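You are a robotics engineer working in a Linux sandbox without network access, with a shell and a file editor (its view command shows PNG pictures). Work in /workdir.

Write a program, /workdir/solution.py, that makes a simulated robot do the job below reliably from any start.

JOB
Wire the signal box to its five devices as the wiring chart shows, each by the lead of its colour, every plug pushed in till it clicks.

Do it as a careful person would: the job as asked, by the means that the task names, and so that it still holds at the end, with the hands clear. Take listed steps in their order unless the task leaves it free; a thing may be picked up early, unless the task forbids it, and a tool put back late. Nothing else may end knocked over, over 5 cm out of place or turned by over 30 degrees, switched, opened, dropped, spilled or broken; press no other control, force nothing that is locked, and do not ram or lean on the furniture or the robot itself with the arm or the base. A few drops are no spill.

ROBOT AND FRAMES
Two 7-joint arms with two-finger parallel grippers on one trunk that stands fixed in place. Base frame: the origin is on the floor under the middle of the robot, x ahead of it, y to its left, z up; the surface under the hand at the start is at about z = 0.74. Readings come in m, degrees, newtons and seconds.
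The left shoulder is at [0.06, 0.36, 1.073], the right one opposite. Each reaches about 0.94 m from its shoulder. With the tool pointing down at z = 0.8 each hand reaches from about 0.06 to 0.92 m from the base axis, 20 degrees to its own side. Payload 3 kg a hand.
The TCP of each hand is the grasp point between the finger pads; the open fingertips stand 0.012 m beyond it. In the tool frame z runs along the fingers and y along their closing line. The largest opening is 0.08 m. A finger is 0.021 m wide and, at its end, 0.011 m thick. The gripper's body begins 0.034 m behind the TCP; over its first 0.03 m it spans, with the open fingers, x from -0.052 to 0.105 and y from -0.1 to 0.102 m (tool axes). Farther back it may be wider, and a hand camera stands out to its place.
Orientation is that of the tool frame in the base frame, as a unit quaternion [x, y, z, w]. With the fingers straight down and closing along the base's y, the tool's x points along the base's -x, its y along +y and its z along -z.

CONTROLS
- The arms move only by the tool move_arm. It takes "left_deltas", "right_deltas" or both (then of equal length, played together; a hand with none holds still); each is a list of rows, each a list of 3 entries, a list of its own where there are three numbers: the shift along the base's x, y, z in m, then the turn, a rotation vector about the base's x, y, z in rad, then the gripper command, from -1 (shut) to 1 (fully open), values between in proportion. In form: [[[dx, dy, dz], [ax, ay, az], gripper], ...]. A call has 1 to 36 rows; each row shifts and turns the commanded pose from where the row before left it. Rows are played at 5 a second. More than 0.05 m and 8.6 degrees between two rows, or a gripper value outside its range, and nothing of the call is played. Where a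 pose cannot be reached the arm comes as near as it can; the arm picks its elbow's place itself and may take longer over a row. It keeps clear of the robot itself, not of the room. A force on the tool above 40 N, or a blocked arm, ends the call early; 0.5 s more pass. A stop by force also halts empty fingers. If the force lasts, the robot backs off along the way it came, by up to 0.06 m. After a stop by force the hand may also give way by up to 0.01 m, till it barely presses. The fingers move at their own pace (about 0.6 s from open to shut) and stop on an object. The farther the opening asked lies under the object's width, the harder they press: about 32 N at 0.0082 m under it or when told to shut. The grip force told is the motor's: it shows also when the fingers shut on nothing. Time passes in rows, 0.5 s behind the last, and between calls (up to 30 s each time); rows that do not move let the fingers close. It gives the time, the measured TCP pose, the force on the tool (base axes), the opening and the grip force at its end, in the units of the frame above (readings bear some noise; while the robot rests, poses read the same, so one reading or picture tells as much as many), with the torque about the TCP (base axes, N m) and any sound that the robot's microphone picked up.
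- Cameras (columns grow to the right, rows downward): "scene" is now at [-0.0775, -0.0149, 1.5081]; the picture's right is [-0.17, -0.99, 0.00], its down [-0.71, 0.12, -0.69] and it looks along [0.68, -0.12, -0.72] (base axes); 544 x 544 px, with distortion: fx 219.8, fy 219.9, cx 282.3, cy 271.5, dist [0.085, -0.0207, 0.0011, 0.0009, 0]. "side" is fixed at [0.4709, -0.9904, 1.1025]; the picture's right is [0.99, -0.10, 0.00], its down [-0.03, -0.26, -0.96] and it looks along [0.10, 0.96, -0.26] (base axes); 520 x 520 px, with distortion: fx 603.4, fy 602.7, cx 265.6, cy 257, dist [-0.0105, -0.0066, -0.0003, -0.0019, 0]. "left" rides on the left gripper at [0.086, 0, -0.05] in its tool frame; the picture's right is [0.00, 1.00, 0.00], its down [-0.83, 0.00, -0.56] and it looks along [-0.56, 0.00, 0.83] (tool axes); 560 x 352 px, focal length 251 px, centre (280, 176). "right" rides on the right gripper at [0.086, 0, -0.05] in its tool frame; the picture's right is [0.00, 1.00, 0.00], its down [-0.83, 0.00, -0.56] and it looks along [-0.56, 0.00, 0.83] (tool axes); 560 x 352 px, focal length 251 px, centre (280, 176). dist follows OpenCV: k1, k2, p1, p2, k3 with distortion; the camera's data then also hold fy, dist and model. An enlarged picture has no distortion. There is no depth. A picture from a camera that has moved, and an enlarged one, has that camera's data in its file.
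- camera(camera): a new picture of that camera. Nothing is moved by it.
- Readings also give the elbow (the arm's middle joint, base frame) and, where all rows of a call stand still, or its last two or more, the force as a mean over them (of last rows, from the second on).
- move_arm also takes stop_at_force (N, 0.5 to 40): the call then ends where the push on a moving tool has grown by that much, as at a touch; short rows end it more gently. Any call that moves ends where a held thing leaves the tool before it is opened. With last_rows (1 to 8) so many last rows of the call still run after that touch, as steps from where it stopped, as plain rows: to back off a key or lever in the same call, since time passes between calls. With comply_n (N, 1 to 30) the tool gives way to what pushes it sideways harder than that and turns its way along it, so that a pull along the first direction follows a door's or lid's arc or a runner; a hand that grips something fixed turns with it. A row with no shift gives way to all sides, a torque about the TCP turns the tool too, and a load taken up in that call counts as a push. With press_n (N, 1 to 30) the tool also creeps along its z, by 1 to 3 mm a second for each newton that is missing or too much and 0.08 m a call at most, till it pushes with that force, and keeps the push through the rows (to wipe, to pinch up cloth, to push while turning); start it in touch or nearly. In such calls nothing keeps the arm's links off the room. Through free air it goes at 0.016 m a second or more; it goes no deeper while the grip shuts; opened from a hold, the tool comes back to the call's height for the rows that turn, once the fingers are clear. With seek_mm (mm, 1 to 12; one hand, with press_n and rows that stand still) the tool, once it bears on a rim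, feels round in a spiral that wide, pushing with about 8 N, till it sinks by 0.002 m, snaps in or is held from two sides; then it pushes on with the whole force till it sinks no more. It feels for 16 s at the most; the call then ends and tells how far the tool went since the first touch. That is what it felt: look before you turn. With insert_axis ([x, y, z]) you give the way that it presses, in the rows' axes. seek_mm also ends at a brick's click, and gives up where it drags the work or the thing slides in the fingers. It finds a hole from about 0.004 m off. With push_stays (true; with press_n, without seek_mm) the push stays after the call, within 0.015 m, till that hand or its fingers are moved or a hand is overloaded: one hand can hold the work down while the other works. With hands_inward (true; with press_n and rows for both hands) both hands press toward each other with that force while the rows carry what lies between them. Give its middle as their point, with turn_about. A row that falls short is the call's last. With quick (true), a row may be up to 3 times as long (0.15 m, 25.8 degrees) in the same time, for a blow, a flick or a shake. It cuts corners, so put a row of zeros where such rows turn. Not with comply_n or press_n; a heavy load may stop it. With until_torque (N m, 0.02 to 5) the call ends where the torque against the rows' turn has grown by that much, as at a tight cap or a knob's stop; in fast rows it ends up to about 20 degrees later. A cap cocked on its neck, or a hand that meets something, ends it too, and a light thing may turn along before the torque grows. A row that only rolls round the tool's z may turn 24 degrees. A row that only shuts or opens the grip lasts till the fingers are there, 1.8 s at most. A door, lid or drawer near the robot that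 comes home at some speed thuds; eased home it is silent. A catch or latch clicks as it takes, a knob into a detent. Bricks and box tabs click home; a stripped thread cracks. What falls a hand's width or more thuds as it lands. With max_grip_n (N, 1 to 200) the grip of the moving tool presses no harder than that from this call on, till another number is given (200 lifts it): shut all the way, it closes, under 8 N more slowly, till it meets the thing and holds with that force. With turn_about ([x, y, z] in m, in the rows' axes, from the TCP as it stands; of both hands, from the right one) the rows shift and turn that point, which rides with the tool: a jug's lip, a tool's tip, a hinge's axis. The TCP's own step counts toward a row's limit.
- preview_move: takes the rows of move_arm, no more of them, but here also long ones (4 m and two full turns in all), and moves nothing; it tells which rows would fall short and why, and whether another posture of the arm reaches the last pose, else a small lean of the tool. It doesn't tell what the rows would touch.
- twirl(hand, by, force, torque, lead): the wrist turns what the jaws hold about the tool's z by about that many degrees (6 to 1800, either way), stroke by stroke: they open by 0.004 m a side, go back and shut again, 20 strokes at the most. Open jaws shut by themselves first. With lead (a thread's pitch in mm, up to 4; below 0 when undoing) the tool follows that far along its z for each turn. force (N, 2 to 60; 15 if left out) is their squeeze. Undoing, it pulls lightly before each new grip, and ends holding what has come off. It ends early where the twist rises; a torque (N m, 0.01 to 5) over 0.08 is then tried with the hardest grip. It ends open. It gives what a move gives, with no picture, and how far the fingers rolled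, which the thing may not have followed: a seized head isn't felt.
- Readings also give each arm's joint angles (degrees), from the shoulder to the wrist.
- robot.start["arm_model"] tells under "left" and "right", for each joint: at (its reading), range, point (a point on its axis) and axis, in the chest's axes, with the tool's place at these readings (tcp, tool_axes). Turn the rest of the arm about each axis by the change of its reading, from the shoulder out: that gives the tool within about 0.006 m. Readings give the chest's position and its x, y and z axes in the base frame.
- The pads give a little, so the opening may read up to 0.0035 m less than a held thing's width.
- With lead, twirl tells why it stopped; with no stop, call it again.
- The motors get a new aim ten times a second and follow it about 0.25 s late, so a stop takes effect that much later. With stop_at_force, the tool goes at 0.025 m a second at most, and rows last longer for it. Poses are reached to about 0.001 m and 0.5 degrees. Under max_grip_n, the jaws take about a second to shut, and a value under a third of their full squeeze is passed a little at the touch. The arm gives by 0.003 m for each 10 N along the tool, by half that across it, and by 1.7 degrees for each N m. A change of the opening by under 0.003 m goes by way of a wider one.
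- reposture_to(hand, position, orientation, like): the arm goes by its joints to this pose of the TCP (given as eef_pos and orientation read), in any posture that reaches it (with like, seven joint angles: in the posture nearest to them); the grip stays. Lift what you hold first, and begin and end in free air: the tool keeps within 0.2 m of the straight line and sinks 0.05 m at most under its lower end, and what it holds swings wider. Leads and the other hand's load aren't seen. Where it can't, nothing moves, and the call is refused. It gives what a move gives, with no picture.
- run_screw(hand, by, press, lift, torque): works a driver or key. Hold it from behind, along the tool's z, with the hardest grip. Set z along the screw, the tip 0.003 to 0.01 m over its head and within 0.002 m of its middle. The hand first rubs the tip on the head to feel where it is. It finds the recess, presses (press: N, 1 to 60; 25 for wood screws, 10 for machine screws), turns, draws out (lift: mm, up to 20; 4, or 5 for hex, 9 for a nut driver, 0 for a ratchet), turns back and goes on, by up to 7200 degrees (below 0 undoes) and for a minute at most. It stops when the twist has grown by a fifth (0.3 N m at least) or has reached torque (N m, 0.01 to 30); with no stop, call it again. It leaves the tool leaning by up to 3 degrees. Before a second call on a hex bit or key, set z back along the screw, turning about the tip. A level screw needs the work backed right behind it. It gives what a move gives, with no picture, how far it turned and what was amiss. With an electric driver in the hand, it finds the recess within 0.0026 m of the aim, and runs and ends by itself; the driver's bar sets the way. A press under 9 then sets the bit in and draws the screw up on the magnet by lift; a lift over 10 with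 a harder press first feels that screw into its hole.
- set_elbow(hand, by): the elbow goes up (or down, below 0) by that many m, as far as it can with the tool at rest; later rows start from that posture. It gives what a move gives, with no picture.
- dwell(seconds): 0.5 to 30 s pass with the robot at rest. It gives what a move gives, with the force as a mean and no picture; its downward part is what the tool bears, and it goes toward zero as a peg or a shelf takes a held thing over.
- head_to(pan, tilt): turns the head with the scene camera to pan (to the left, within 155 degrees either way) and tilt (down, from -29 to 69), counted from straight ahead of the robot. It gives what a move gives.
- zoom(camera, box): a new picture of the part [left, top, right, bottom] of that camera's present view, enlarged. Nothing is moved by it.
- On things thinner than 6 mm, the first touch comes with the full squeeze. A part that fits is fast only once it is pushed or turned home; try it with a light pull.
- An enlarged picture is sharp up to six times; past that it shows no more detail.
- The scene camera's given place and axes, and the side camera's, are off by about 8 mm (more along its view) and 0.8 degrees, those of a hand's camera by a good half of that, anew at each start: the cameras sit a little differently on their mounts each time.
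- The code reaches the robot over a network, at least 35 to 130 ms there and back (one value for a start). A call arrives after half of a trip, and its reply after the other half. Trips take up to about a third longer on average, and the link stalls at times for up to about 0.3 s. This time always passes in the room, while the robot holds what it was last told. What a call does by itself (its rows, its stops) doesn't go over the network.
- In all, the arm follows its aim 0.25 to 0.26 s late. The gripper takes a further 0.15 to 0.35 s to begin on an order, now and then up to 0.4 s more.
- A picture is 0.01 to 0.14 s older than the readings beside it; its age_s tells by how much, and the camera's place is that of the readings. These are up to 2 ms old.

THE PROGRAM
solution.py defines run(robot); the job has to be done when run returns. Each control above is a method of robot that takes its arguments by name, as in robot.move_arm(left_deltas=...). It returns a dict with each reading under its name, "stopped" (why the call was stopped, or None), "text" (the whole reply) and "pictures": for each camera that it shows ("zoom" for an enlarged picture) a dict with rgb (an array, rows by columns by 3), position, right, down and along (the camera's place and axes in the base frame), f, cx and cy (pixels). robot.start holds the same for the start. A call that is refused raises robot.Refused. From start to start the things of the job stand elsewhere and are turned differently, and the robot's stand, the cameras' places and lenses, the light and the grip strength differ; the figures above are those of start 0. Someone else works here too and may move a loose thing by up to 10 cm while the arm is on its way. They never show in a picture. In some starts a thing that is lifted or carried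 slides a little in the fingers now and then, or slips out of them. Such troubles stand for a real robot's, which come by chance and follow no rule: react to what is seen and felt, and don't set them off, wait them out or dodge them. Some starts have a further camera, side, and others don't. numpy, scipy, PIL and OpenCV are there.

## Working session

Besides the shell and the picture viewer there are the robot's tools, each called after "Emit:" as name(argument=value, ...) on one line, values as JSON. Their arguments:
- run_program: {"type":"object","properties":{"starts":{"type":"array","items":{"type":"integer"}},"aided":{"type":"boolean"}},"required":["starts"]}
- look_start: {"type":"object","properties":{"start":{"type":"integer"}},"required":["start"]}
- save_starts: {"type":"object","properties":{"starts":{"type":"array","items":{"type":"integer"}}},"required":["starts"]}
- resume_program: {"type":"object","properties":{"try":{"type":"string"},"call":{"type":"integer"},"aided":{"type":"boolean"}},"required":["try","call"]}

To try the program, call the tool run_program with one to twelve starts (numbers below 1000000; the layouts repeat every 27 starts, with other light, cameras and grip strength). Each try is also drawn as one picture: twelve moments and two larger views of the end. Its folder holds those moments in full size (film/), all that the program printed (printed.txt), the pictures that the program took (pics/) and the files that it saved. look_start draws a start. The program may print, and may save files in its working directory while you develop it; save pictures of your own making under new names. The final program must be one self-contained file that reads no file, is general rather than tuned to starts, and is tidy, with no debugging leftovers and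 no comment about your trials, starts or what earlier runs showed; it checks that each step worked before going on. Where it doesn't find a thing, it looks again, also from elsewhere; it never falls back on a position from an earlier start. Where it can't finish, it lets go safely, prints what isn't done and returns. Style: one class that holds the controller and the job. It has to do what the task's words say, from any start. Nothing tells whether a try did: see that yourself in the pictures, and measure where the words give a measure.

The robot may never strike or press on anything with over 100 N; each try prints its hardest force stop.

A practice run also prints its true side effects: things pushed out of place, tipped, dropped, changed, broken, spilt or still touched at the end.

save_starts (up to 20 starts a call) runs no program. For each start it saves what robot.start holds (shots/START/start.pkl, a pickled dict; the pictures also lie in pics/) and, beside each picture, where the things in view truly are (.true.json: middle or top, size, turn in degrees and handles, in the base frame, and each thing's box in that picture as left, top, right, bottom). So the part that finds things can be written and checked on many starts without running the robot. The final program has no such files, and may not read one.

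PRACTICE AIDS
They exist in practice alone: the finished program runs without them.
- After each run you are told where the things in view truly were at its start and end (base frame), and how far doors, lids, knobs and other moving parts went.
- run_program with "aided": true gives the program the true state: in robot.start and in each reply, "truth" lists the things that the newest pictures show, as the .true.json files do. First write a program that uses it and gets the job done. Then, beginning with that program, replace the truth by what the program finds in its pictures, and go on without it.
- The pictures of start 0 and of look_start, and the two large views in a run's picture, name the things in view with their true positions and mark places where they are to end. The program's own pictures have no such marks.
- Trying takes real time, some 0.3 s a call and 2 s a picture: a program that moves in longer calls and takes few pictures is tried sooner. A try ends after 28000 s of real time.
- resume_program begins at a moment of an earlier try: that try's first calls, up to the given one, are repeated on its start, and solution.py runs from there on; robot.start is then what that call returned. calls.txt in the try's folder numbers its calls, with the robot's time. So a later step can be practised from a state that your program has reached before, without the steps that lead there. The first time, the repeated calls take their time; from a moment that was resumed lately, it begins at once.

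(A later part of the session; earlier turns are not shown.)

View /workdir/tmp/a.png

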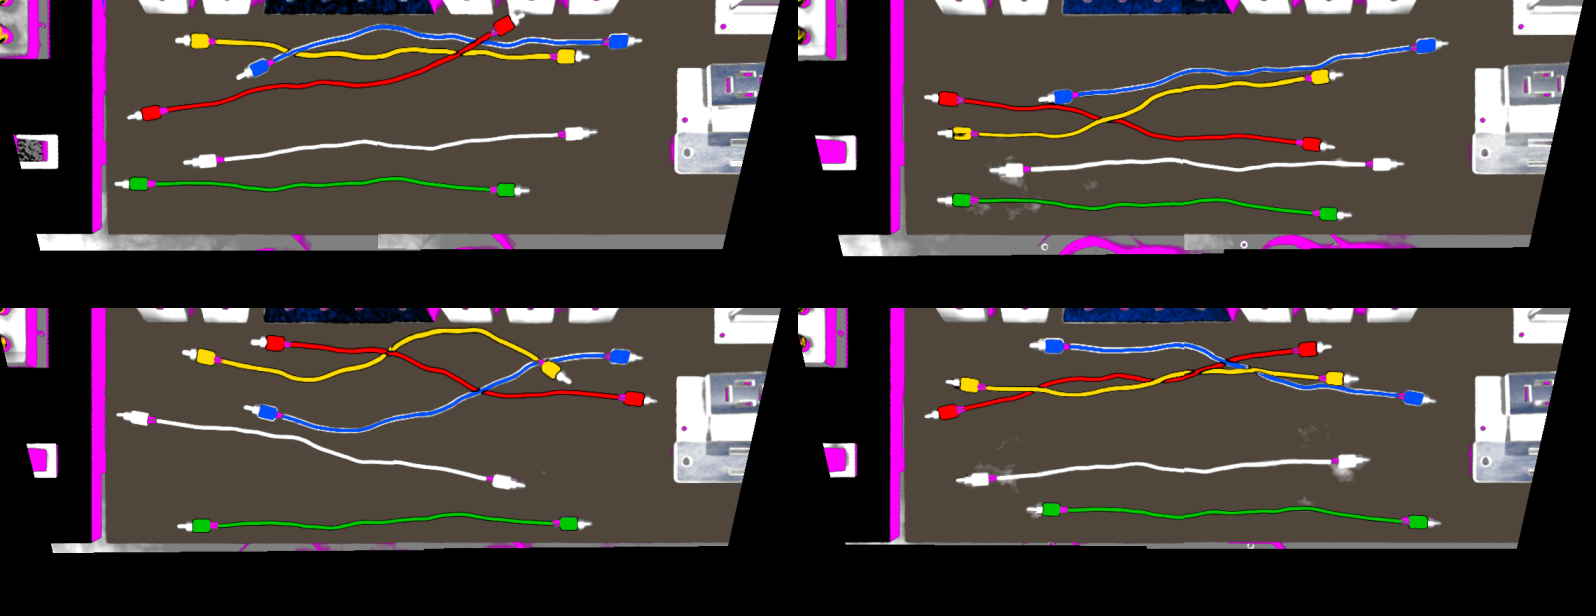

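```bash
cd /workdir && ls && cat mk.py && cat src/a_head.py src/b_motion.py
```

```text
ba0.py
devlib.py
e1.py
mk.py
mont.py
off.py
pics
pv.py
rect0.py
runs
shots
solution.py
src
start0
t1.py
t2.py
t3.py
t4.py
t5.py
t6.py
tmp
import sys
open('solution.py','w').write(''.join(open(f).read()+'\n' for f in sys.argv[1:]))
"""Wire the signal box to its five devices as the wiring chart shows.

Lengths are in metres. A pose is [x, y, z, yaw, roll, pitch] of a TCP in the
bench frame: origin on the table under the box's middle port, x into the socket
face, y to the left, z up. Angles are in degrees; at zero the fingers point
down and close along y, and pitch leans them forward.
"""
import math

import cv2
import numpy as np
from scipy import ndimage, optimize
from scipy.spatial.transform import Rotation

SIDE = {"left": 1, "right": -1}
TABLE_Z = 0.74

# Robot
TOOL_DOWN = np.diag([-1.0, 1.0, -1.0])
FULL_OPENING = 0.08
LENS_PLACE = np.array([0.086, 0.0, -0.05])
LENS_AXES = np.array([[0.0, 1.0, 0.0], [-0.8276, 0.0, -0.5613], [-0.5613, 0.0, 0.8276]]).T
LENS_F, PICTURE_W, PICTURE_H = 251.1, 560, 352
ABOVE_FINGERS = [75, 0, 485, 258]

# Fixture
SOCKET_Z = 0.04
SOCKET_RADIUS = 0.0047
BOX_WIDTH, BOX_HEIGHT = 0.24, 0.086
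DEVICE_WIDTH, DEVICE_HEIGHT = 0.062, 0.076
LABEL_Z = (0.058, 0.072)

# Plug: (rear end, front end, rear radius, front radius) of each part, along the axis from the middle of its body
PLUG_PARTS = {
    "cable": (-0.033, -0.0235, 0.0026, 0.0026),
    "boot": (-0.0235, -0.012, 0.0032, 0.0054),
    "body": (-0.012, 0.012, 0.009, 0.009),
    "collar": (0.012, 0.021, 0.0086, 0.0086),
    "pin": (0.021, 0.0335, 0.0044, 0.0044),
}
PLUG_Z = 0.0085
PIN_TIP, COLLAR_FACE, BOOT_END = PLUG_PARTS["pin"][1], PLUG_PARTS["collar"][1], PLUG_PARTS["boot"][0]

# Map of the table
CELL = 0.001
MAP_X, MAP_Y = np.arange(-0.42, 0.02, CELL), np.arange(-0.64, 0.5, CELL)

# Hues as (log red/green, log blue/green), counted from the hue of the table's wood
LEAD_HUES = {
    "red": (0.83, 0.18),
    "yellow": (0.04, -0.88),
    "green": (-0.87, -0.22),
    "blue": (-0.58, 0.77),
    "white": (-0.14, 0.23),
}
BOX_HUE = (-0.73, 0.36)


class CannotFinish(Exception):
    """Something that the job needs cannot be found or done."""


class SignalBoxWiring:
    """Controller and job: find the sockets, read the chart, plug in every lead."""

    def __init__(self, robot):
        self.robot = robot
        self.reading = robot.start
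        self.origin = np.array([0.0, 0.0, TABLE_Z])
        self.axes = np.eye(3)
        self.grip = {hand: 1.0 for hand in SIDE}
        self.mount = {hand: np.zeros(6) for hand in SIDE}
        self.wood = {}
        self.ports = []
        self.devices = []
        self.wiring = {}

    # ------------------------------------------------------------------ motion

    @staticmethod
    def attitude(pose):
        """The tool's axes at a pose, as columns."""
        turn = Rotation.from_euler("ZXY", [pose[3], pose[4], -pose[5]], degrees=True)
        return turn.as_matrix() @ TOOL_DOWN

    def pose(self, hand):
        place = (np.array(self.reading[hand + "_eef_pos"]) - self.origin) @ self.axes
        tool = self.axes.T @ Rotation.from_quat(self.reading[hand + "_orientation"]).as_matrix()
        yaw, roll, pitch = Rotation.from_matrix(tool @ TOOL_DOWN).as_euler("ZXY", degrees=True)
        return np.array([*place, self.wrist_yaw(yaw), roll, -pitch])

    @staticmethod
    def wrist_yaw(yaw):
        """The same heading, counted so that turning to it does not cross the wrist's stop."""
        return (yaw + 135.0) % 360.0 - 135.0

    def force(self, hand):
        return np.array(self.reading[hand + "_wrist_force"]) @ self.axes

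    def opening(self, hand):
        return self.reading[hand + "_gripper_width"]

    def rows(self, hand, path, step, turn):
        """Rows that lead a hand from where it is through the poses of a path."""
        rows, here = [], self.pose(hand)
        for goal in path:
            change = np.asarray(goal, float) - here
            count = math.ceil(max(np.linalg.norm(change[:3]) / step, np.linalg.norm(change[3:]) / turn, 1))
            for _ in range(count):
                there = here + change / count
                spin = Rotation.from_matrix(self.attitude(there) @ self.attitude(here).T).as_rotvec()
                rows.append([(self.axes @ change[:3] / count).tolist(), (self.axes @ spin).tolist(), self.grip[hand]])
                here = there
        return rows

    def still(self, hand, count):
        return [[[0.0, 0.0, 0.0], [0.0, 0.0, 0.0], self.grip[hand]]] * count

    def row_sets(self, paths, step, turn, rest=0):
        sets = {hand: self.rows(hand, path, step, turn) for hand, path in paths.items()}
        length = max(map(len, sets.values())) + rest
        return {hand + "_deltas": rows + self.still(hand, length - len(rows)) for hand, rows in sets.items()}

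    def move(self, paths, step=0.04, turn=7.5, rest=0, **options):
        """Play the hands' paths together. True if nothing stopped them and they arrived."""
        sets = self.row_sets(paths, step, turn, rest)
        for first in range(0, max(map(len, sets.values())), 36):
            self.reading = self.robot.move_arm(**{key: rows[first:first + 36] for key, rows in sets.items()}, **options)
            if self.reading["stopped"]:
                return False
        misses = [self.pose(hand) - path[-1] for hand, path in paths.items()]
        return all(np.linalg.norm(miss[:3]) < 0.006 and np.linalg.norm(miss[3:]) < 3.0 for miss in misses)

    def reaches(self, paths):
        """Whether the hands could follow these paths from where they are."""
        try:
            answer = self.robot.preview_move(**self.row_sets(paths, 0.15, 30.0))
        except self.robot.Refused:
            return False
        return "fall short" not in answer["text"]

    def set_opening(self, hand, width):
        self.grip[hand] = 2.0 * width / FULL_OPENING - 1.0

    def jaws(self, hand, width, **options):
        self.set_opening(hand, width)
        self.reading = self.robot.move_arm(**{hand + "_deltas": self.still(hand, 1)}, **options)
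```

```bash
cd /workdir && cat src/c_camera.py src/d_fixture.py
```

```text
    # ---------------------------------------------------------------- pictures

    def picture(self, hand, box=None):
        reply = self.robot.zoom(camera=hand, box=box) if box else self.robot.camera(camera=hand)
        return dict(reply["pictures"]["zoom" if box else hand], hand=hand)

    def picture_of(self, hand, target, radius):
        """An enlarged picture that shows a ball of this radius round a point."""
        pose = self.pose(hand)
        seen = ((np.asarray(target) - pose[:3]) @ self.attitude(pose) - LENS_PLACE - LENS_AXES @ self.mount[hand][:3]) @ LENS_AXES
        size = np.array([PICTURE_W, PICTURE_H])
        half = size / 2 * np.clip(LENS_F * radius / seen[2] / (PICTURE_H / 2), 1 / 6, 0.95)
        middle = np.clip(size / 2 + LENS_F * seen[:2] / seen[2], half, size - half)
        return self.picture(hand, [int(round(edge)) for edge in (*(middle - half), *(middle + half))])

    def viewpoint(self, target, distance, angles):
        """The pose from which the hand's camera sees a target clear of the fingers."""
        tool = self.attitude([0, 0, 0, *angles])
        sight = tool @ LENS_AXES @ [0.0, -0.14, 0.99]
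        return np.array([*(np.asarray(target) - distance * sight - tool @ LENS_PLACE), *angles])

    def lens(self, view, mount=None):
        """Place and axes of a picture's camera in the bench frame, its mounting error taken out."""
        mount = self.mount[view["hand"]] if mount is None else mount
        axes = np.array([view["right"], view["down"], view["along"]]).T
        place = (view["position"] + axes @ mount[:3] - self.origin) @ self.axes
        return place, self.axes.T @ axes @ cv2.Rodrigues(mount[3:])[0]

    def project(self, view, points, lens=None):
        """Pixel indices (column, row) of points."""
        place, axes = lens or self.lens(view)
        seen = (np.asarray(points) - place) @ axes
        return view["f"] * seen[..., :2] / np.maximum(seen[..., 2:], 1e-3) + [view["cx"] - 0.5, view["cy"] - 0.5]

    def unwarp(self, view, points):
        """The picture sampled at a grid of points, and which of them it covers."""
        pixels = self.project(view, points).astype(np.float32)
        return cv2.remap(view["rgb"], pixels, None, cv2.INTER_CUBIC, borderMode=cv2.BORDER_REPLICATE), self.covers(pixels)

    @staticmethod
    def covers(pixels, margin=0):
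        return np.all((pixels >= margin) & (pixels <= np.array([PICTURE_W, PICTURE_H]) - 1 - margin), axis=-1)

    @staticmethod
    def grid(xs, ys, zs):
        """Points of an axis-aligned plane; one of the three is a single value."""
        return np.stack(np.meshgrid(xs, ys, zs, indexing="ij"), axis=-1).squeeze()

    def learn_wood(self, view):
        """Note the table's colour as this camera shows it; all hues are counted from it."""
        hue, saturation, value = cv2.split(cv2.cvtColor(view["rgb"], cv2.COLOR_RGB2HSV))
        wooden = (hue > 4) & (hue < 34) & (saturation > 30) & (saturation < 160) & (value > 60)
        if wooden.mean() < 0.05:
            raise CannotFinish("the table is not in sight")
        self.wood[view["hand"]] = np.median(view["rgb"][wooden], axis=0)

    def hues(self, rgb, hand):
        """Hue (two numbers) and brightness of each pixel, both relative to the table."""
        level = np.log((cv2.GaussianBlur(rgb.astype(np.float32), (0, 0), 0.7) + 4) / (self.wood[hand] + 4))
        return level[..., [0, 2]] - level[..., [1]], np.exp(level.max(axis=-1))

    @staticmethod
    def likeness(hues, hue):
        """From 0 to 1: how much each pixel has this hue rather than the table's or another."""
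        hue = np.array(hue) / np.dot(hue, hue)
        along, across = hues @ hue, np.abs(hues @ [-hue[1], hue[0]])
        return np.clip((along - 0.3) / 0.25, 0, 1) * np.clip((0.5 - across / np.maximum(along, 0.3)) / 0.2, 0, 1)

    # ------------------------------------------------------- fixture and chart

    def set_frame(self, origin, yaw):
        """Move the bench frame to an origin and heading given in the present one."""
        self.origin = self.origin + self.axes @ origin
        self.axes = self.axes @ Rotation.from_euler("z", yaw).as_matrix()

    def find_box(self):
        """Set the bench frame roughly from the foot of the signal box's face."""
        xs, ys = np.arange(0.4, 1.0, 0.002), np.arange(-0.6, 0.6, 0.002)
        for x, y in ((0.56, 0.0), (0.64, -0.12), (0.48, 0.12)):
            self.travel({hand: np.array([x, y + 0.19 * side, 0.36, 0, 0, -10]) for hand, side in SIDE.items()})
            feet = []
            for hand in SIDE:
                view = self.picture(hand)
                self.learn_wood(view)
                rgb, covered = self.unwarp(view, self.grid(xs, ys, 0.0))
                hues, _ = self.hues(rgb, hand)
                teal = covered & (self.likeness(hues, BOX_HUE) > 0.5) & (hues[..., 1] > 0.22)
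                feet.append(self.box_foot(ndimage.binary_opening(teal, iterations=3), xs, ys))
            feet = [foot for foot in feet if foot and abs(foot[2] - BOX_WIDTH) < 0.03]
            if feet:
                middle, yaw, _ = min(feet, key=lambda foot: abs(foot[2] - BOX_WIDTH))
                self.set_frame(middle, yaw)
                return
        raise CannotFinish("the signal box was not found")

    @staticmethod
    def box_foot(teal, xs, ys):
        """Middle, heading and length of the straight near edge of the largest teal patch."""
        labels, count = ndimage.label(teal)
        if not count:
            return None
        patch = labels == np.argmax(np.bincount(labels.ravel())[1:]) + 1
        columns = np.flatnonzero(patch.any(axis=0))
        x, y = xs[patch.argmax(axis=0)[columns]], ys[columns]
        votes = [(slope, np.sort(x - slope * y)[len(x) // 4]) for slope in np.arange(-0.35, 0.35, 0.01)]
        near = max((np.abs(x - slope * y - offset) < 0.004 for slope, offset in votes), key=np.sum)
        if near.sum() < 30:
            return None
        slope, offset = np.polyfit(y[near], x[near], 1)
        middle = (y[near].min() + y[near].max()) / 2
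        return np.array([offset + slope * middle, middle, 0.0]), -math.atan(slope), np.ptp(y[near]) * math.hypot(1, slope)

    def socket_marks(self, view, band):
        """The sockets in a picture, dark discs in bright rings: (y, on the box, pixel) of each, left to right."""
        cell = 0.0004
        ys, zs = np.arange(-0.5, 0.5, cell), SOCKET_Z + np.arange(-band - 0.008, band + 0.008, cell)
        rgb, covered = self.unwarp(view, self.grid(0.0, ys, zs))
        level = np.log(rgb.astype(np.float32).mean(axis=-1) + 15)
        offsets = np.mgrid[-20:21, -20:21] * cell
        radius, angle = np.hypot(*offsets), np.arctan2(*offsets)
        ring = np.exp(-((radius - SOCKET_RADIUS - 0.0006) / 0.0005) ** 2)
        disc = np.exp(-((radius - SOCKET_RADIUS + 0.0008) / 0.0006) ** 2)
        response = cv2.filter2D(level, -1, ring / ring.sum() - disc / disc.sum())
        inside = ndimage.minimum_filter(covered, 41, mode="constant")
        peaks = (response == ndimage.maximum_filter(response, 41)) & (response > 0.2) & inside
        sector = ((angle + math.pi) * 4 / math.pi).astype(int).ravel() % 8
        hues, _ = self.hues(rgb, view["hand"])
        marks = []
        for i, j in zip(*np.nonzero(peaks)):
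            patch = level[i - 20:i + 21, j - 20:j + 21]
            outer, inner = (np.bincount(sector, (weight * patch).ravel()) / np.bincount(sector, weight.ravel())
                            for weight in (ring, disc))
            if (outer - inner).min() < 0.4 * response[i, j]:
                continue
            di, dj = ((a - c) / (2 * (a - 2 * b + c)) for a, b, c in (response[i - 1:i + 2, j], response[i, j - 1:j + 2]))
            point = [0.0, ys[i] + di * cell, zs[j] + dj * cell]
            on_box = np.median(hues[i - 20:i + 21, j - 20:j + 21, 0][radius > 0.008]) < 0.45 * BOX_HUE[0]
            marks.append((point[1], on_box, self.project(view, point)))
        return marks[::-1]

    def socket_views(self, hand, shift):
        """Pictures of the socket row from five attitudes; the first shows this side's devices."""
        side, views = SIDE[hand], []
        for y, radius, angles in ((0.25, 0.11, (0, 0, 33)), (0.08, 0.12, (-25, 0, 25)), (0.02, 0.1, (-10, 25, 38)),
                                  (0.02, 0.1, (-10, -25, 25)), (0.02, 0.1, (0, 0, 12))):
            target = [0.0, side * (y + shift), SOCKET_Z + 0.01]
            pose = self.viewpoint(target, 0.27 + shift, (side * angles[0], side * angles[1], angles[2]))
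            self.travel({hand: pose})
            views.append(self.picture_of(hand, target, radius + shift))
        return views

    def map_sockets(self):
        """Find the ten sockets, and with them the exact bench frame and both cameras' mounting errors."""
        views = []
        for shift in (0.0, 0.03):
            for hand in SIDE:
                views += self.socket_views(hand, shift)
            if self.fit_ports(views) and self.fit_socket_row(views):
                return views
        raise CannotFinish("five ports and five devices were not found")

    def fit_ports(self, views):
        """First adjustment, from the pictures that show all five ports."""
        sightings = []
        for view in views:
            ports = [mark for mark in self.socket_marks(view, 0.03) if mark[1]]
            if len(ports) == 5:
                sightings += [(number, y, pixel, view) for number, (y, _, pixel) in enumerate(ports)]
        if {sighting[3]["hand"] for sighting in sightings} != set(SIDE) or len(sightings) < 15:
            return False
        self.adjust(sightings)
        return True

    def fit_socket_row(self, views):
        """Second adjustment, from every socket in every picture."""
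        marks = sorted(((*mark, view) for view in views for mark in self.socket_marks(view, 0.005)), key=lambda mark: -mark[0])
        numbers = np.r_[0, np.cumsum(np.diff([mark[0] for mark in marks]) < -0.012)]
        if numbers[-1] != 9:
            return False
        ys = self.adjust([(number, y, pixel, view) for number, (y, _, pixel, view) in zip(numbers, marks)])
        on_box = np.bincount(numbers, [mark[1] for mark in marks]) > np.bincount(numbers) / 2
        if on_box.sum() != 5:
            return False
        middle = np.median(ys[on_box])
        self.set_frame([0.0, middle, 0.0], 0.0)
        self.ports, self.devices = list(ys[on_box] - middle), list(ys[~on_box] - middle)
        return True

    def adjust(self, sightings):
        """Fit the bench frame and the camera mounts to sightings (socket, rough y, pixel, picture); give each socket's y."""
        numbers = np.array([sighting[0] for sighting in sightings])
        views = {id(sighting[3]): sighting[3] for sighting in sightings}

        def misses(state):
            mounts, (face, slope, height) = dict(zip(SIDE, (state[:6], state[6:12]))), state[12:15]
            lenses = {key: self.lens(view, mounts[view["hand"]]) for key, view in views.items()}
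            pixels = [self.project(view, [face + slope * y, y, height], lenses[id(view)]) - pixel
                      for (_, _, pixel, view), y in zip(sightings, state[15:][numbers])]
            priors = np.r_[state[:12] / np.tile([0.005] * 3 + [0.01] * 3, 2),
                           (self.origin[2] + height - TABLE_Z - SOCKET_Z) / 0.001]
            return np.r_[np.ravel(pixels) / 0.5, priors]

        rough = np.bincount(numbers, [sighting[1] for sighting in sightings]) / np.bincount(numbers)
        start = np.r_[self.mount["left"], self.mount["right"], 0.0, 0.0, SOCKET_Z, rough]
        state = optimize.least_squares(misses, start, x_scale=0.001).x
        state = optimize.least_squares(misses, state, x_scale=0.001, loss="soft_l1").x
        self.mount = dict(zip(SIDE, (state[:6], state[6:12])))
        self.set_frame([state[12], 0.0, state[14] - SOCKET_Z], -math.atan(state[13]))
        return state[15:] * math.hypot(1, state[13])

    @staticmethod
    def word_shape(rgb):
        """The dark lettering on a light strip, cut to its outline and stretched to a fixed size."""
        grey = cv2.cvtColor(rgb, cv2.COLOR_RGB2GRAY).astype(np.float32)
        ink = np.clip(0.88 - grey / max(np.percentile(grey, 80), 1.0), 0, 1)
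        if ink.max() < 0.1:
            return None
        lines, _ = ndimage.label(ink.mean(axis=1) > 0.4 * ink.mean(axis=1).max())
        ink = ink[lines == np.argmax(np.bincount(lines)[1:]) + 1]
        columns = np.flatnonzero(ink.mean(axis=0) > 0.3 * np.percentile(ink.mean(axis=0), 90))
        shape = cv2.resize(ink[:, columns[0]:columns[-1] + 1], (160, 16), interpolation=cv2.INTER_AREA)
        shape = cv2.GaussianBlur(shape, (0, 0), 1.5)
        shape -= shape.mean()
        return shape / max(np.linalg.norm(shape), 1e-6)

    def label_shapes(self, y, views):
        """The word on a device's label, from each picture that faces it."""
        points = self.grid(0.0, y - np.linspace(-0.46, 0.46, 280) * DEVICE_WIDTH, np.arange(*LABEL_Z[::-1], -0.0002))
        shapes = []
        for view in views:
            rgb, covered = self.unwarp(view, points.swapaxes(0, 1))
            if covered.all() and abs(self.lens(view)[0][1] - y) < 0.2:
                shapes.append(self.word_shape(rgb))
        return [shape for shape in shapes if shape is not None]

    def chart_stripes(self, hues, shortest):
        """The two ends of each coloured stripe in an upright picture of the chart, from the top; None if one is missing."""
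        stripes = {}
        for colour in sorted(set(LEAD_HUES) - {"white"}):
            mask = self.likeness(hues, LEAD_HUES[colour]) > np.maximum(self.likeness(hues, BOX_HUE), 0.5)
            labels, count = ndimage.label(ndimage.binary_opening(mask, np.ones((2, 11))))
            patches = [np.nonzero(labels == label) for label in range(1, count + 1)]
            patches = [(v, u) for v, u in patches if np.ptp(u) > shortest and np.ptp(u) ** 2 > 6 * len(u)]
            if not patches:
                return None
            v, u = min(patches, key=lambda patch: patch[0].mean())
            stripes[colour] = [(end, np.polyval(np.polyfit(u, v, 1), end)) for end in (u.min(), u.max())]
        return dict(sorted(stripes.items(), key=lambda item: item[1][0][1]))

    def chart_picture(self, hand):
        """An enlarged picture of the chart's table, or None where the camera does not see it."""
        stripes = self.chart_stripes(self.hues(self.picture(hand)["rgb"][::-1, ::-1], hand)[0], 35)
        if not stripes:
            return None
        ends = np.array(list(stripes.values()))
        length = np.median(ends[:, 1, 0] - ends[:, 0, 0])
        size = np.array([PICTURE_W, PICTURE_H])
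        half = size / 2 * np.clip(2.7 * length / PICTURE_W, 1 / 6, 0.95)
        middle = np.clip(size - np.median(ends[:, 1], axis=0) + [0.2 * length, 0], half, size - half)
        return self.picture(hand, [int(round(edge)) for edge in (*(middle - half), *(middle + half))])

    def chart_rows(self, view):
        """The chart's five rows from the top, as (lead colour, shape of the device's name), or None."""
        rgb = np.ascontiguousarray(view["rgb"][::-1, ::-1])
        hues, _ = self.hues(rgb, view["hand"])
        stripes = self.chart_stripes(hues, 90)
        if not stripes:
            return None
        ends = np.array(list(stripes.values()), np.float32)
        gaps = np.diff(ends[..., 1].mean(axis=1))
        lines = np.r_[0, np.cumsum(np.round(gaps / max(gaps.min(), 1.0)))].astype(int)
        layout = cv2.findHomography(np.array([(end, line) for line in lines for end in (0, 1)], np.float32), ends.reshape(-1, 2))[0]
        if lines[-1] > 4 or layout is None:
            return None

        def cut(picture, across, down):
            points = np.stack(np.meshgrid(across, down), axis=-1).astype(np.float32)
            return cv2.remap(picture, cv2.perspectiveTransform(points, layout), None, cv2.INTER_CUBIC)

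        teal = self.likeness(hues, BOX_HUE).astype(np.float32)
        spare = [line for line in range(lines[-1] - 4, 5) if line not in lines]
        white = max(spare, key=lambda line: cut(teal, np.linspace(-0.25, -0.02, 20), line + np.linspace(-0.5, 0.1, 10)).mean())
        rows = sorted([*zip(lines, stripes), (white, "white")])
        return [(colour, self.word_shape(cut(rgb, np.linspace(1.02, 1.81, 320), line + np.linspace(-0.57, 0.16, 56))))
                for line, colour in rows]

    def read_chart(self, socket_views):
        """Give each lead its two sockets, matching the names on the chart with the devices' labels."""
        labels = [self.label_shapes(y, socket_views) for y in self.devices]
        for hand, y, pitch in (("right", 0.0, 25), ("right", -0.1, 18), ("left", 0.1, 18), ("left", 0.0, 30)):
            self.travel({hand: self.viewpoint([0.2, y, 0.17], 0.46, (0, 0, pitch))})
            view = self.chart_picture(hand)
            rows = view and self.chart_rows(view)
            if not rows or any(name is None for _, name in rows):
                continue
            match = np.array([[max((np.sum(name * shape) for shape in shapes), default=0.0) for shapes in labels] for _, name in rows])
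            _, chosen = optimize.linear_sum_assignment(match, maximize=True)
            if np.array_equal(chosen, match.argmax(axis=1)) and match.max(axis=1).min() > 0.55:
                self.wiring = {colour: [port, self.devices[device]] for (colour, _), port, device in zip(rows, self.ports, chosen)}
                return
        raise CannotFinish("the wiring chart could not be read")

    @staticmethod
    def other(hand):
        return "left" if hand == "right" else "right"

    @staticmethod
    def lookout(hand):
        """The pose from which a hand's camera sees its half of the table."""
        return np.array([-0.14, -0.05 + 0.22 * SIDE[hand], 0.31, 0, 0, -18])

    @staticmethod
    def parking(hand):
        """A pose out of the other arm's way."""
        return np.array([-0.24, -0.03 + 0.45 * SIDE[hand], 0.33, 0, 0, -10])
```

```bash
cd /workdir && cat src/e_table.py src/dev.py e1.py off.py t5.py t6.py mont.py
```

```text
    # ------------------------------------------------------- leads on the table

    def shades(self, rgb, hand):
        """Soft masks of a picture: one for each lead's colour, and dark, grey and wood."""
        hues, brightness = self.hues(rgb, hand)
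        shades = {colour: self.likeness(hues, hue) for colour, hue in LEAD_HUES.items()}
        strength = np.linalg.norm(hues, axis=-1)
        wood = np.clip((0.16 - strength) / 0.06, 0, 1)
        table = ndimage.uniform_filter(wood * brightness, 81) + 0.01 * np.median(brightness)
        brightness = brightness * (ndimage.uniform_filter(wood, 81) + 0.01) / table
        shades["dark"] = np.clip((0.56 - brightness) / 0.14, 0, 1) * np.clip((0.75 - strength) / 0.25, 0, 1)
        shades["grey"] = shades["white"] * np.clip((0.55 - strength) / 0.15, 0, 1) * (1 - shades["dark"])
        shades["white"] = shades["grey"] * np.clip((brightness - 0.85) / 0.25, 0, 1)
        shades["blue"] *= np.clip((strength - 0.4) / 0.15, 0, 1)
        shades["wood"] = wood * (1 - shades["dark"]) * np.clip((1.55 - brightness) / 0.15, 0, 1)
        return shades

    def table_map(self, views):
        """The masks of the table from above, each cell from the camera that stands nearest over it."""
        points = self.grid(MAP_X, MAP_Y, 0.006)
        nearest = np.full(points.shape[:2], np.inf)
        table = {}
        for view in views:
            view["shades"] = self.shades(view["rgb"], view["hand"])
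            pixels = self.project(view, points).astype(np.float32)
            distance = np.linalg.norm(points - self.lens(view)[0], axis=-1)
            better = self.covers(pixels) & (distance < nearest)
            nearest[better] = distance[better]
            for name, shade in view["shades"].items():
                layer = table.setdefault(name, np.zeros(nearest.shape, np.float32))
                layer[better] = cv2.remap(shade.astype(np.float32), pixels, None, cv2.INTER_LINEAR)[better]
        return table

    @staticmethod
    def lookup(layer, points):
        """Values of a map's layer under points."""
        cells = (np.asarray(points)[..., :2] - [MAP_X[0], MAP_Y[0]]) / CELL
        return ndimage.map_coordinates(layer, np.moveaxis(cells, -1, 0), order=1, mode="nearest")

    @staticmethod
    def heading(yaw):
        return np.array([math.cos(math.radians(yaw)), math.sin(math.radians(yaw)), 0.0])

    def plug_guesses(self, table, colour):
        """Places [x, y, z, yaw, tilt] where the map shows a body of this colour between a boot and a collar."""
        mass = ndimage.uniform_filter(table[colour], 13) * (MAP_X < -0.004)[:, None]
        peaks = np.argwhere((mass == ndimage.maximum_filter(mass, 15)) & (mass > 0.5))
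        seeds = []
        for cell in sorted(peaks, key=lambda cell: -mass[tuple(cell)]):
            seed = np.array([MAP_X[cell[0]], MAP_Y[cell[1]]])
            if len(seeds) < 60 and all(np.linalg.norm(seed - other) > 0.008 for other in seeds):
                seeds.append(seed)
        tests = ((table[colour], (-9, -4, 0, 4, 9), (-6, -2, 2, 6), 1.0),
                 (table["dark"], (-20, -17, -14), (-1.5, 1.5), 1.0),
                 (1 - table["wood"] - table["dark"] - table[colour] * (colour != "white"), (15, 18), (-5, 0, 5), 0.5),
                 (1 - table[colour], (-9, -3, 3, 9), (-14, 14), 0.5))
        yaws = np.arange(0, 360, 6)
        ahead = np.array([self.heading(yaw)[:2] for yaw in yaws])
        shifts = self.grid(np.arange(-10, 11, 2), np.arange(-10, 11, 2), 0)[..., :2].reshape(-1, 1, 2) * 0.001
        guesses = []
        for seed in seeds:
            scores = []
            for layer, along, across, _ in tests:
                spots = np.array([a * ahead + b * ahead[:, ::-1] * [-1, 1] for a in along for b in across]) * 0.001
                scores.append(self.lookup(layer, seed + shifts + spots[:, None]).mean(axis=0))
            total = np.average(scores, axis=0, weights=[test[3] for test in tests])
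            shift, turn = np.unravel_index(total.argmax(), total.shape)
            if total[shift, turn] > 0.6 and min(score[shift, turn] for score in scores) > 0.2:
                guesses.append((total[shift, turn], np.array([*(seed + shifts[shift, 0]), PLUG_Z, yaws[turn], 0.0])))
        kept = []
        for score, guess in sorted(guesses, key=lambda item: -item[0]):
            if all(np.linalg.norm(guess[:2] - other[:2]) > 0.016 for _, other in kept):
                kept.append((score, guess))
        return kept

    def plug_axis(self, plug):
        tilt = math.radians(plug[4])
        return self.heading(plug[3]) * math.cos(tilt) + [0.0, 0.0, math.sin(tilt)]

    def plug_outlines(self, view, lens, plug):
        """The outline of each part of a plug in a picture, the farthest part first."""
        axis = self.plug_axis(plug)
        across = self.heading(plug[3] + 90)
        angles = np.linspace(0, 2 * math.pi, 20, endpoint=False)[:, None]
        circle = np.cos(angles) * across + np.sin(angles) * np.cross(axis, across)
        station = (lens[0] - plug[:3]) @ axis
        outlines = []
        for name, (rear, front, rear_radius, front_radius) in sorted(
                PLUG_PARTS.items(), key=lambda part: -abs(np.clip(station, *part[1][:2]) - station)):
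            rims = plug[:3] + np.r_[rear * axis + rear_radius * circle, front * axis + front_radius * circle]
            outlines.append((name, self.project(view, rims, lens)))
        return outlines

    def plug_scorer(self, view, colour, near):
        """A function that tells, up to 1, how well a plug close to the place `near` explains a picture."""
        lens, shades = self.lens(view), view["shades"]
        pixel = np.linalg.norm(near[:3] - lens[0]) / view["f"]
        scale, size = pixel / 0.0004, 260
        corner = self.project(view, near[:3]) - size / 2 / scale
        warp = np.array([[scale, 0, -scale * corner[0]], [0, scale, -scale * corner[1]]])
        metal = 1 - shades["wood"] - shades["dark"] - (shades[colour] if colour != "white" else 0)
        evidence = {"cable": shades[colour] - 0.5, "boot": 2 * (shades["dark"] - 0.45), "body": shades[colour] - 0.5,
                    "collar": 0.6 * (metal - 0.5), "pin": 0.4 * (metal - 0.5)}
        layers = np.array([np.zeros((size, size), np.float32)] + [
            cv2.warpAffine(evidence[name].astype(np.float32), warp, (size, size)) for name in PLUG_PARTS])
        best = np.array([0.0, 0.5, 1.1, 0.5, 0.3, 0.2])
        numbers = {name: number + 1 for number, name in enumerate(PLUG_PARTS)}

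        def paint(plug):
            canvas = np.zeros((size, size), np.uint8)
            for name, outline in self.plug_outlines(view, lens, plug):
                hull = cv2.convexHull(np.round((outline - corner) * scale * 16).astype(np.int32))
                cv2.fillConvexPoly(canvas, hull, numbers[name], cv2.LINE_8, 4)
            cells = np.flatnonzero(canvas)
            return canvas.ravel()[cells], cells

        full = max(best[paint(near)[0]].sum(), 1.0)

        def score(plug):
            parts, cells = paint(plug)
            return layers.reshape(len(layers), -1)[parts, cells].sum() / full

        return score

    @staticmethod
    def climb(score, start, directions):
        """Pattern search along some directions, with steps that shrink."""
        best, value = start, score(start)
        for scale in (1.0, 0.5, 0.25, 0.12):
            for _ in range(8):
                trials = [best + sign * scale * np.asarray(direction) for direction in directions for sign in (1, -1)]
                values = [score(trial) for trial in trials]
                if max(values) <= value:
                    break
                best, value = trials[int(np.argmax(values))], max(values)
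        return best, value

    def fit_plug(self, views, colour, guess, lying=True):
        """The place [x, y, z, yaw, tilt] of a plug that best explains the pictures, and each picture's score."""
        scorers = [self.plug_scorer(view, colour, guess) for view in views]
        ahead, across = self.heading(guess[3]) * 0.002, self.heading(guess[3] + 90) * 0.002
        directions = [[*ahead, 0, 0], [*across, 0, 0], [0, 0, 0, 6, 0]]
        if not lying:
            rays = [guess[:3] - self.lens(view)[0] for view in views]
            directions += [[0, 0, 0, 0, 5]] + [[*(0.002 * ray / np.linalg.norm(ray)), 0, 0] for ray in rays]
        plug, _ = self.climb(lambda plug: sum(scorer(plug) for scorer in scorers), guess, directions)
        return plug, [scorer(plug) for scorer in scorers]


import pickle, time, traceback
class Dev(SignalBoxWiring):
    calls=0
    def __init__(self, robot):
        super().__init__(robot)
        self.t0=time.time(); self.shots=[]; self.tag=''
    def state(self):
        return dict(origin=self.origin,axes=self.axes,mount=self.mount,wood=dict(self.wood),ports=self.ports,devices=self.devices,wiring=self.wiring)
    def picture(self,hand,box=None):
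        v=super().picture(hand,box)
        import inspect
        who=[f.function for f in inspect.stack()[1:5]]
        self.shots.append(dict({k:x for k,x in v.items() if k!='rgb'},state=self.state(),who=who,pose=self.pose(hand),clock=self.reading['clock'],opening=self.opening(hand),truth=self.reading.get('truth')))
        pickle.dump(self.shots,open('shots.pkl','wb'))
        return v
    def move(self,paths,*a,**k):
        ok=super().move(paths,*a,**k)
        if not ok: print('   move not ok',self.reading['clock'],{h:(self.pose(h)-p[-1]).round(4).tolist() for h,p in paths.items()},(self.reading['stopped'] or '')[:110])
        return ok
def run(robot):
    d=Dev(robot)
    try:
        d.find_box(); print('box',d.origin.round(4),np.degrees(d.axes[1,0]).round(2))
        d.map_sockets(); print('box',d.origin.round(4),np.degrees(d.axes[1,0]).round(2),np.round(d.ports,4),np.round(d.devices,4))
        print({h:np.round(m*1000,1).tolist() for h,m in d.mount.items()})
    except CannotFinish as e: print(e)
    T=[0.2,0.03,0.16]
    d.move({'right':[d.viewpoint(T,0.48,(0,0,25))]},rest=2); d.picture_of('right',T,0.17)
    d.move({h:[d.lookout(h)] for h in SIDE},rest=2)
    for h in SIDE: d.picture(h,ABOVE_FINGERS)
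    print(d.reading['left_joint angles'],d.reading['right_joint angles'],time.time()-d.t0)
import pickle,glob,cv2,numpy as np,importlib,os,re,json
np.set_printoptions(precision=4,suppress=True,linewidth=170)
import subprocess
subprocess.run('cat src/[a-z]_*.py > tmp/sol.py',shell=True)
import sys; sys.path.insert(0,'tmp')
from sol import *
class R: start={}
def load(run):
    shots=pickle.load(open(f'runs/{run}/shots.pkl','rb'))
    fs=sorted(f for f in glob.glob(f'runs/{run}/pics/*.png') if not os.path.basename(f).startswith('000_'))
    fs.sort(key=lambda f:int(os.path.basename(f).split('_')[0]))
    fs=fs[len(fs)-len(shots):] if len(fs)>len(shots) else fs
    for s,f in zip(shots,fs): s['rgb']=cv2.imread(f)[...,::-1].copy(); s['file']=f
    return shots
def job(shot):
    j=SignalBoxWiring(R)
    for k,v in shot['state'].items(): setattr(j,k,v)
    return j
def up(v): return v['rgb'][::-1,::-1,::-1].copy()
from off import *
from mont import mont
ims=[]
orig=SignalBoxWiring.word_shape
def ws(rgb):
    ims.append(cv2.copyMakeBorder(cv2.resize(rgb[...,::-1].copy(),(280,56)),2,2,2,2,0)); return orig(rgb)
SignalBoxWiring.word_shape=staticmethod(ws)
for run in ['008_start13','008_start8']:
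    S=load(run); V=[s for s in S if 'socket_views' in s['who']][:10]
    j=job(S[-1])
    labels=[j.label_shapes(y,V) for y in j.devices]
    C=[s for s in S if s['who'][:2]==['picture_of','run']][0]
    rows=j.chart_rows(C)
mont(ims,4,'tmp/a.png')
from off import *
from mont import mont
import sys,time
ims=[]
def show(table):
    cols=dict(wood=(60,70,80),grey=(128,128,128),red=(0,0,255),yellow=(0,220,255),green=(0,200,0),blue=(255,80,0),white=(255,255,255),dark=(255,0,255))
    im=np.zeros(table['red'].shape+(3,),'f4')
    for k,c in cols.items(): im=im*(1-table[k][...,None])+table[k][...,None]*np.array(c)
    return im[::-1,::-1].astype('u1').copy()
if __name__=='__main__':
  for run in sys.argv[1:]:
    S=load(run); V=[s for s in S if 'socket_views' in s['who']][:10]
    j=job(V[0]); j.fit_ports(V);j.fit_socket_row(V)
    labels=[j.label_shapes(y,V) for y in j.devices]
    rows=j.chart_rows(S[-3]) 
    match = np.array([[max((np.sum(name * shape) for shape in shapes), default=0.0) if name is not None else 0 for shapes in labels] for _, name in rows])
    print(run,match.argmax(1),match.max(1).round(2),np.sort(match,1)[:,-2].round(2))
    t=time.time(); table=j.table_map(S[-2:]); im=show(table); t1=time.time()-t
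    T=[t for f in glob.glob(f"shots/{run.split('start')[1]}/pics/*.true.json") for t in json.load(open(f))['things'] if 'plug' in t['name']]
    out=''
    for c in LEAD_HUES:
        for sc,g in j.plug_guesses(table,c):
            v=min(S[-2:],key=lambda v:np.linalg.norm(j.lens(v)[0]-g[:3]))
            p,s=j.fit_plug([v],c,g)
            X=j.origin+j.axes@(p[:3]+0.005*j.plug_axis(p))
            e=min((np.array(t['centre'])-X for t in T if c in t['name']),key=np.linalg.norm)
            out+=f" {c[0]}{sc:.2f}/{s[0]:.2f}({e[0]*1000:.0f},{e[1]*1000*np.sign(p[1]):.0f})"
    print(out,round(t1,1),round(time.time()-t,1))
    ims.append(im)
  mont(ims[:4],2,'tmp/a.png',scale=0.7)
import sys, cv2, numpy as np
def mont(ims, cols, out, labels=None, scale=1):
    ims=[cv2.resize(i,None,fx=scale,fy=scale,interpolation=cv2.INTER_AREA if scale<1 else cv2.INTER_CUBIC) for i in ims]
    h=max(i.shape[0] for i in ims); w=max(i.shape[1] for i in ims)
    rows=(len(ims)+cols-1)//cols
    M=np.zeros((rows*h,cols*w,3),np.uint8)
    for k,i in enumerate(ims):
        r,c=divmod(k,cols); M[r*h:r*h+i.shape[0],c*w:c*w+i.shape[1]]=i
        if labels: cv2.putText(M,str(labels[k]),(c*w+4,r*h+18),0,0.6,(0,255,255),2)
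    cv2.imwrite(out,M)
if __name__=='__main__':
    out=sys.argv[1]; cols=int(sys.argv[2]); sc=float(sys.argv[3]); fs=sys.argv[4:]
    mont([cv2.imread(f) for f in fs],cols,out,[f.split('/')[-1][:-4] for f in fs],sc)
```

```bash
cd /workdir && python3 t6.py 008_start6 008_start8 008_start13 008_start20; nproc; free -g
```

```text
008_start6 [1 3 4 0 2] [0.86 0.99 0.88 0.95 0.97] [0.23 0.17 0.31 0.22 0.17]
 r0.97/0.68(-1,0) r0.95/0.71(-1,0) y0.89/0.64(-1,1) y0.86/0.59(-1,1) y0.73/0.06(6,-218) g0.98/0.71(-1,0) g0.95/0.60(-2,1) b0.98/0.68(-1,0) b0.86/0.53(-1,1) w1.00/0.80(-1,-0) w0.88/0.54(-2,-0) w0.77/0.61(-80,-96) w0.74/0.54(-192,-172) w0.71/0.55(-37,-90) 0.7 6.5
008_start8 [1 3 4 1 2] [0.83 0.99 0.9  0.2  0.99] [0.24 0.19 0.31 0.18 0.18]
 r0.96/0.66(1,-0) r0.92/0.60(-1,1) y0.95/0.64(1,1) y0.93/0.64(-1,1) y0.69/0.00(-18,-291) g0.99/0.68(-1,-0) g0.91/0.62(2,0) b0.93/0.61(1,0) b0.83/0.51(0,1) w0.99/0.75(1,-0) w0.90/0.58(0,0) w0.74/0.59(-61,-80) w0.70/0.56(-18,-78) w0.65/0.58(-41,-173) w0.61/0.50(-43,-168) 0.7 4.9
008_start13 [1 3 1 1 1] [0.15 0.13 0.14 0.15 0.2 ] [0.09 0.1  0.12 0.11 0.17]
 r0.98/0.69(-1,-0) r0.86/0.60(-2,1) y0.94/0.65(-1,2) y0.93/0.67(-2,0) g1.00/0.68(-0,1) g0.97/0.71(-2,-0) b0.97/0.66(-1,-0) b0.82/0.53(-1,1) w1.00/0.72(-0,0) w0.97/0.69(-1,0) w0.84/0.51(3,-219) w0.78/0.63(-41,-153) w0.73/0.57(3,-150) w0.72/0.52(-22,-237) w0.69/0.38(110,-167) 0.5 6.4
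008_start20 [1 3 4 1 2] [0.82 0.99 0.87 0.23 0.98] [0.24 0.18 0.31 0.19 0.17]
 r0.97/0.63(0,-0) r0.85/0.55(1,1) y0.94/0.65(0,-1) y0.83/0.42(1,1) g0.98/0.65(-1,-0) g0.95/0.65(1,1) b0.95/0.71(1,0) b0.79/0.43(-1,1) w0.97/0.72(3,1) w0.93/0.60(-0,-0) w0.75/0.59(-83,-143) w0.65/0.55(-65,-232) 0.7 4.9
2
               total        used        free      shared  buff/cache   available
Mem:               3           0           3           0           0           3
Swap:              0           0           0
```

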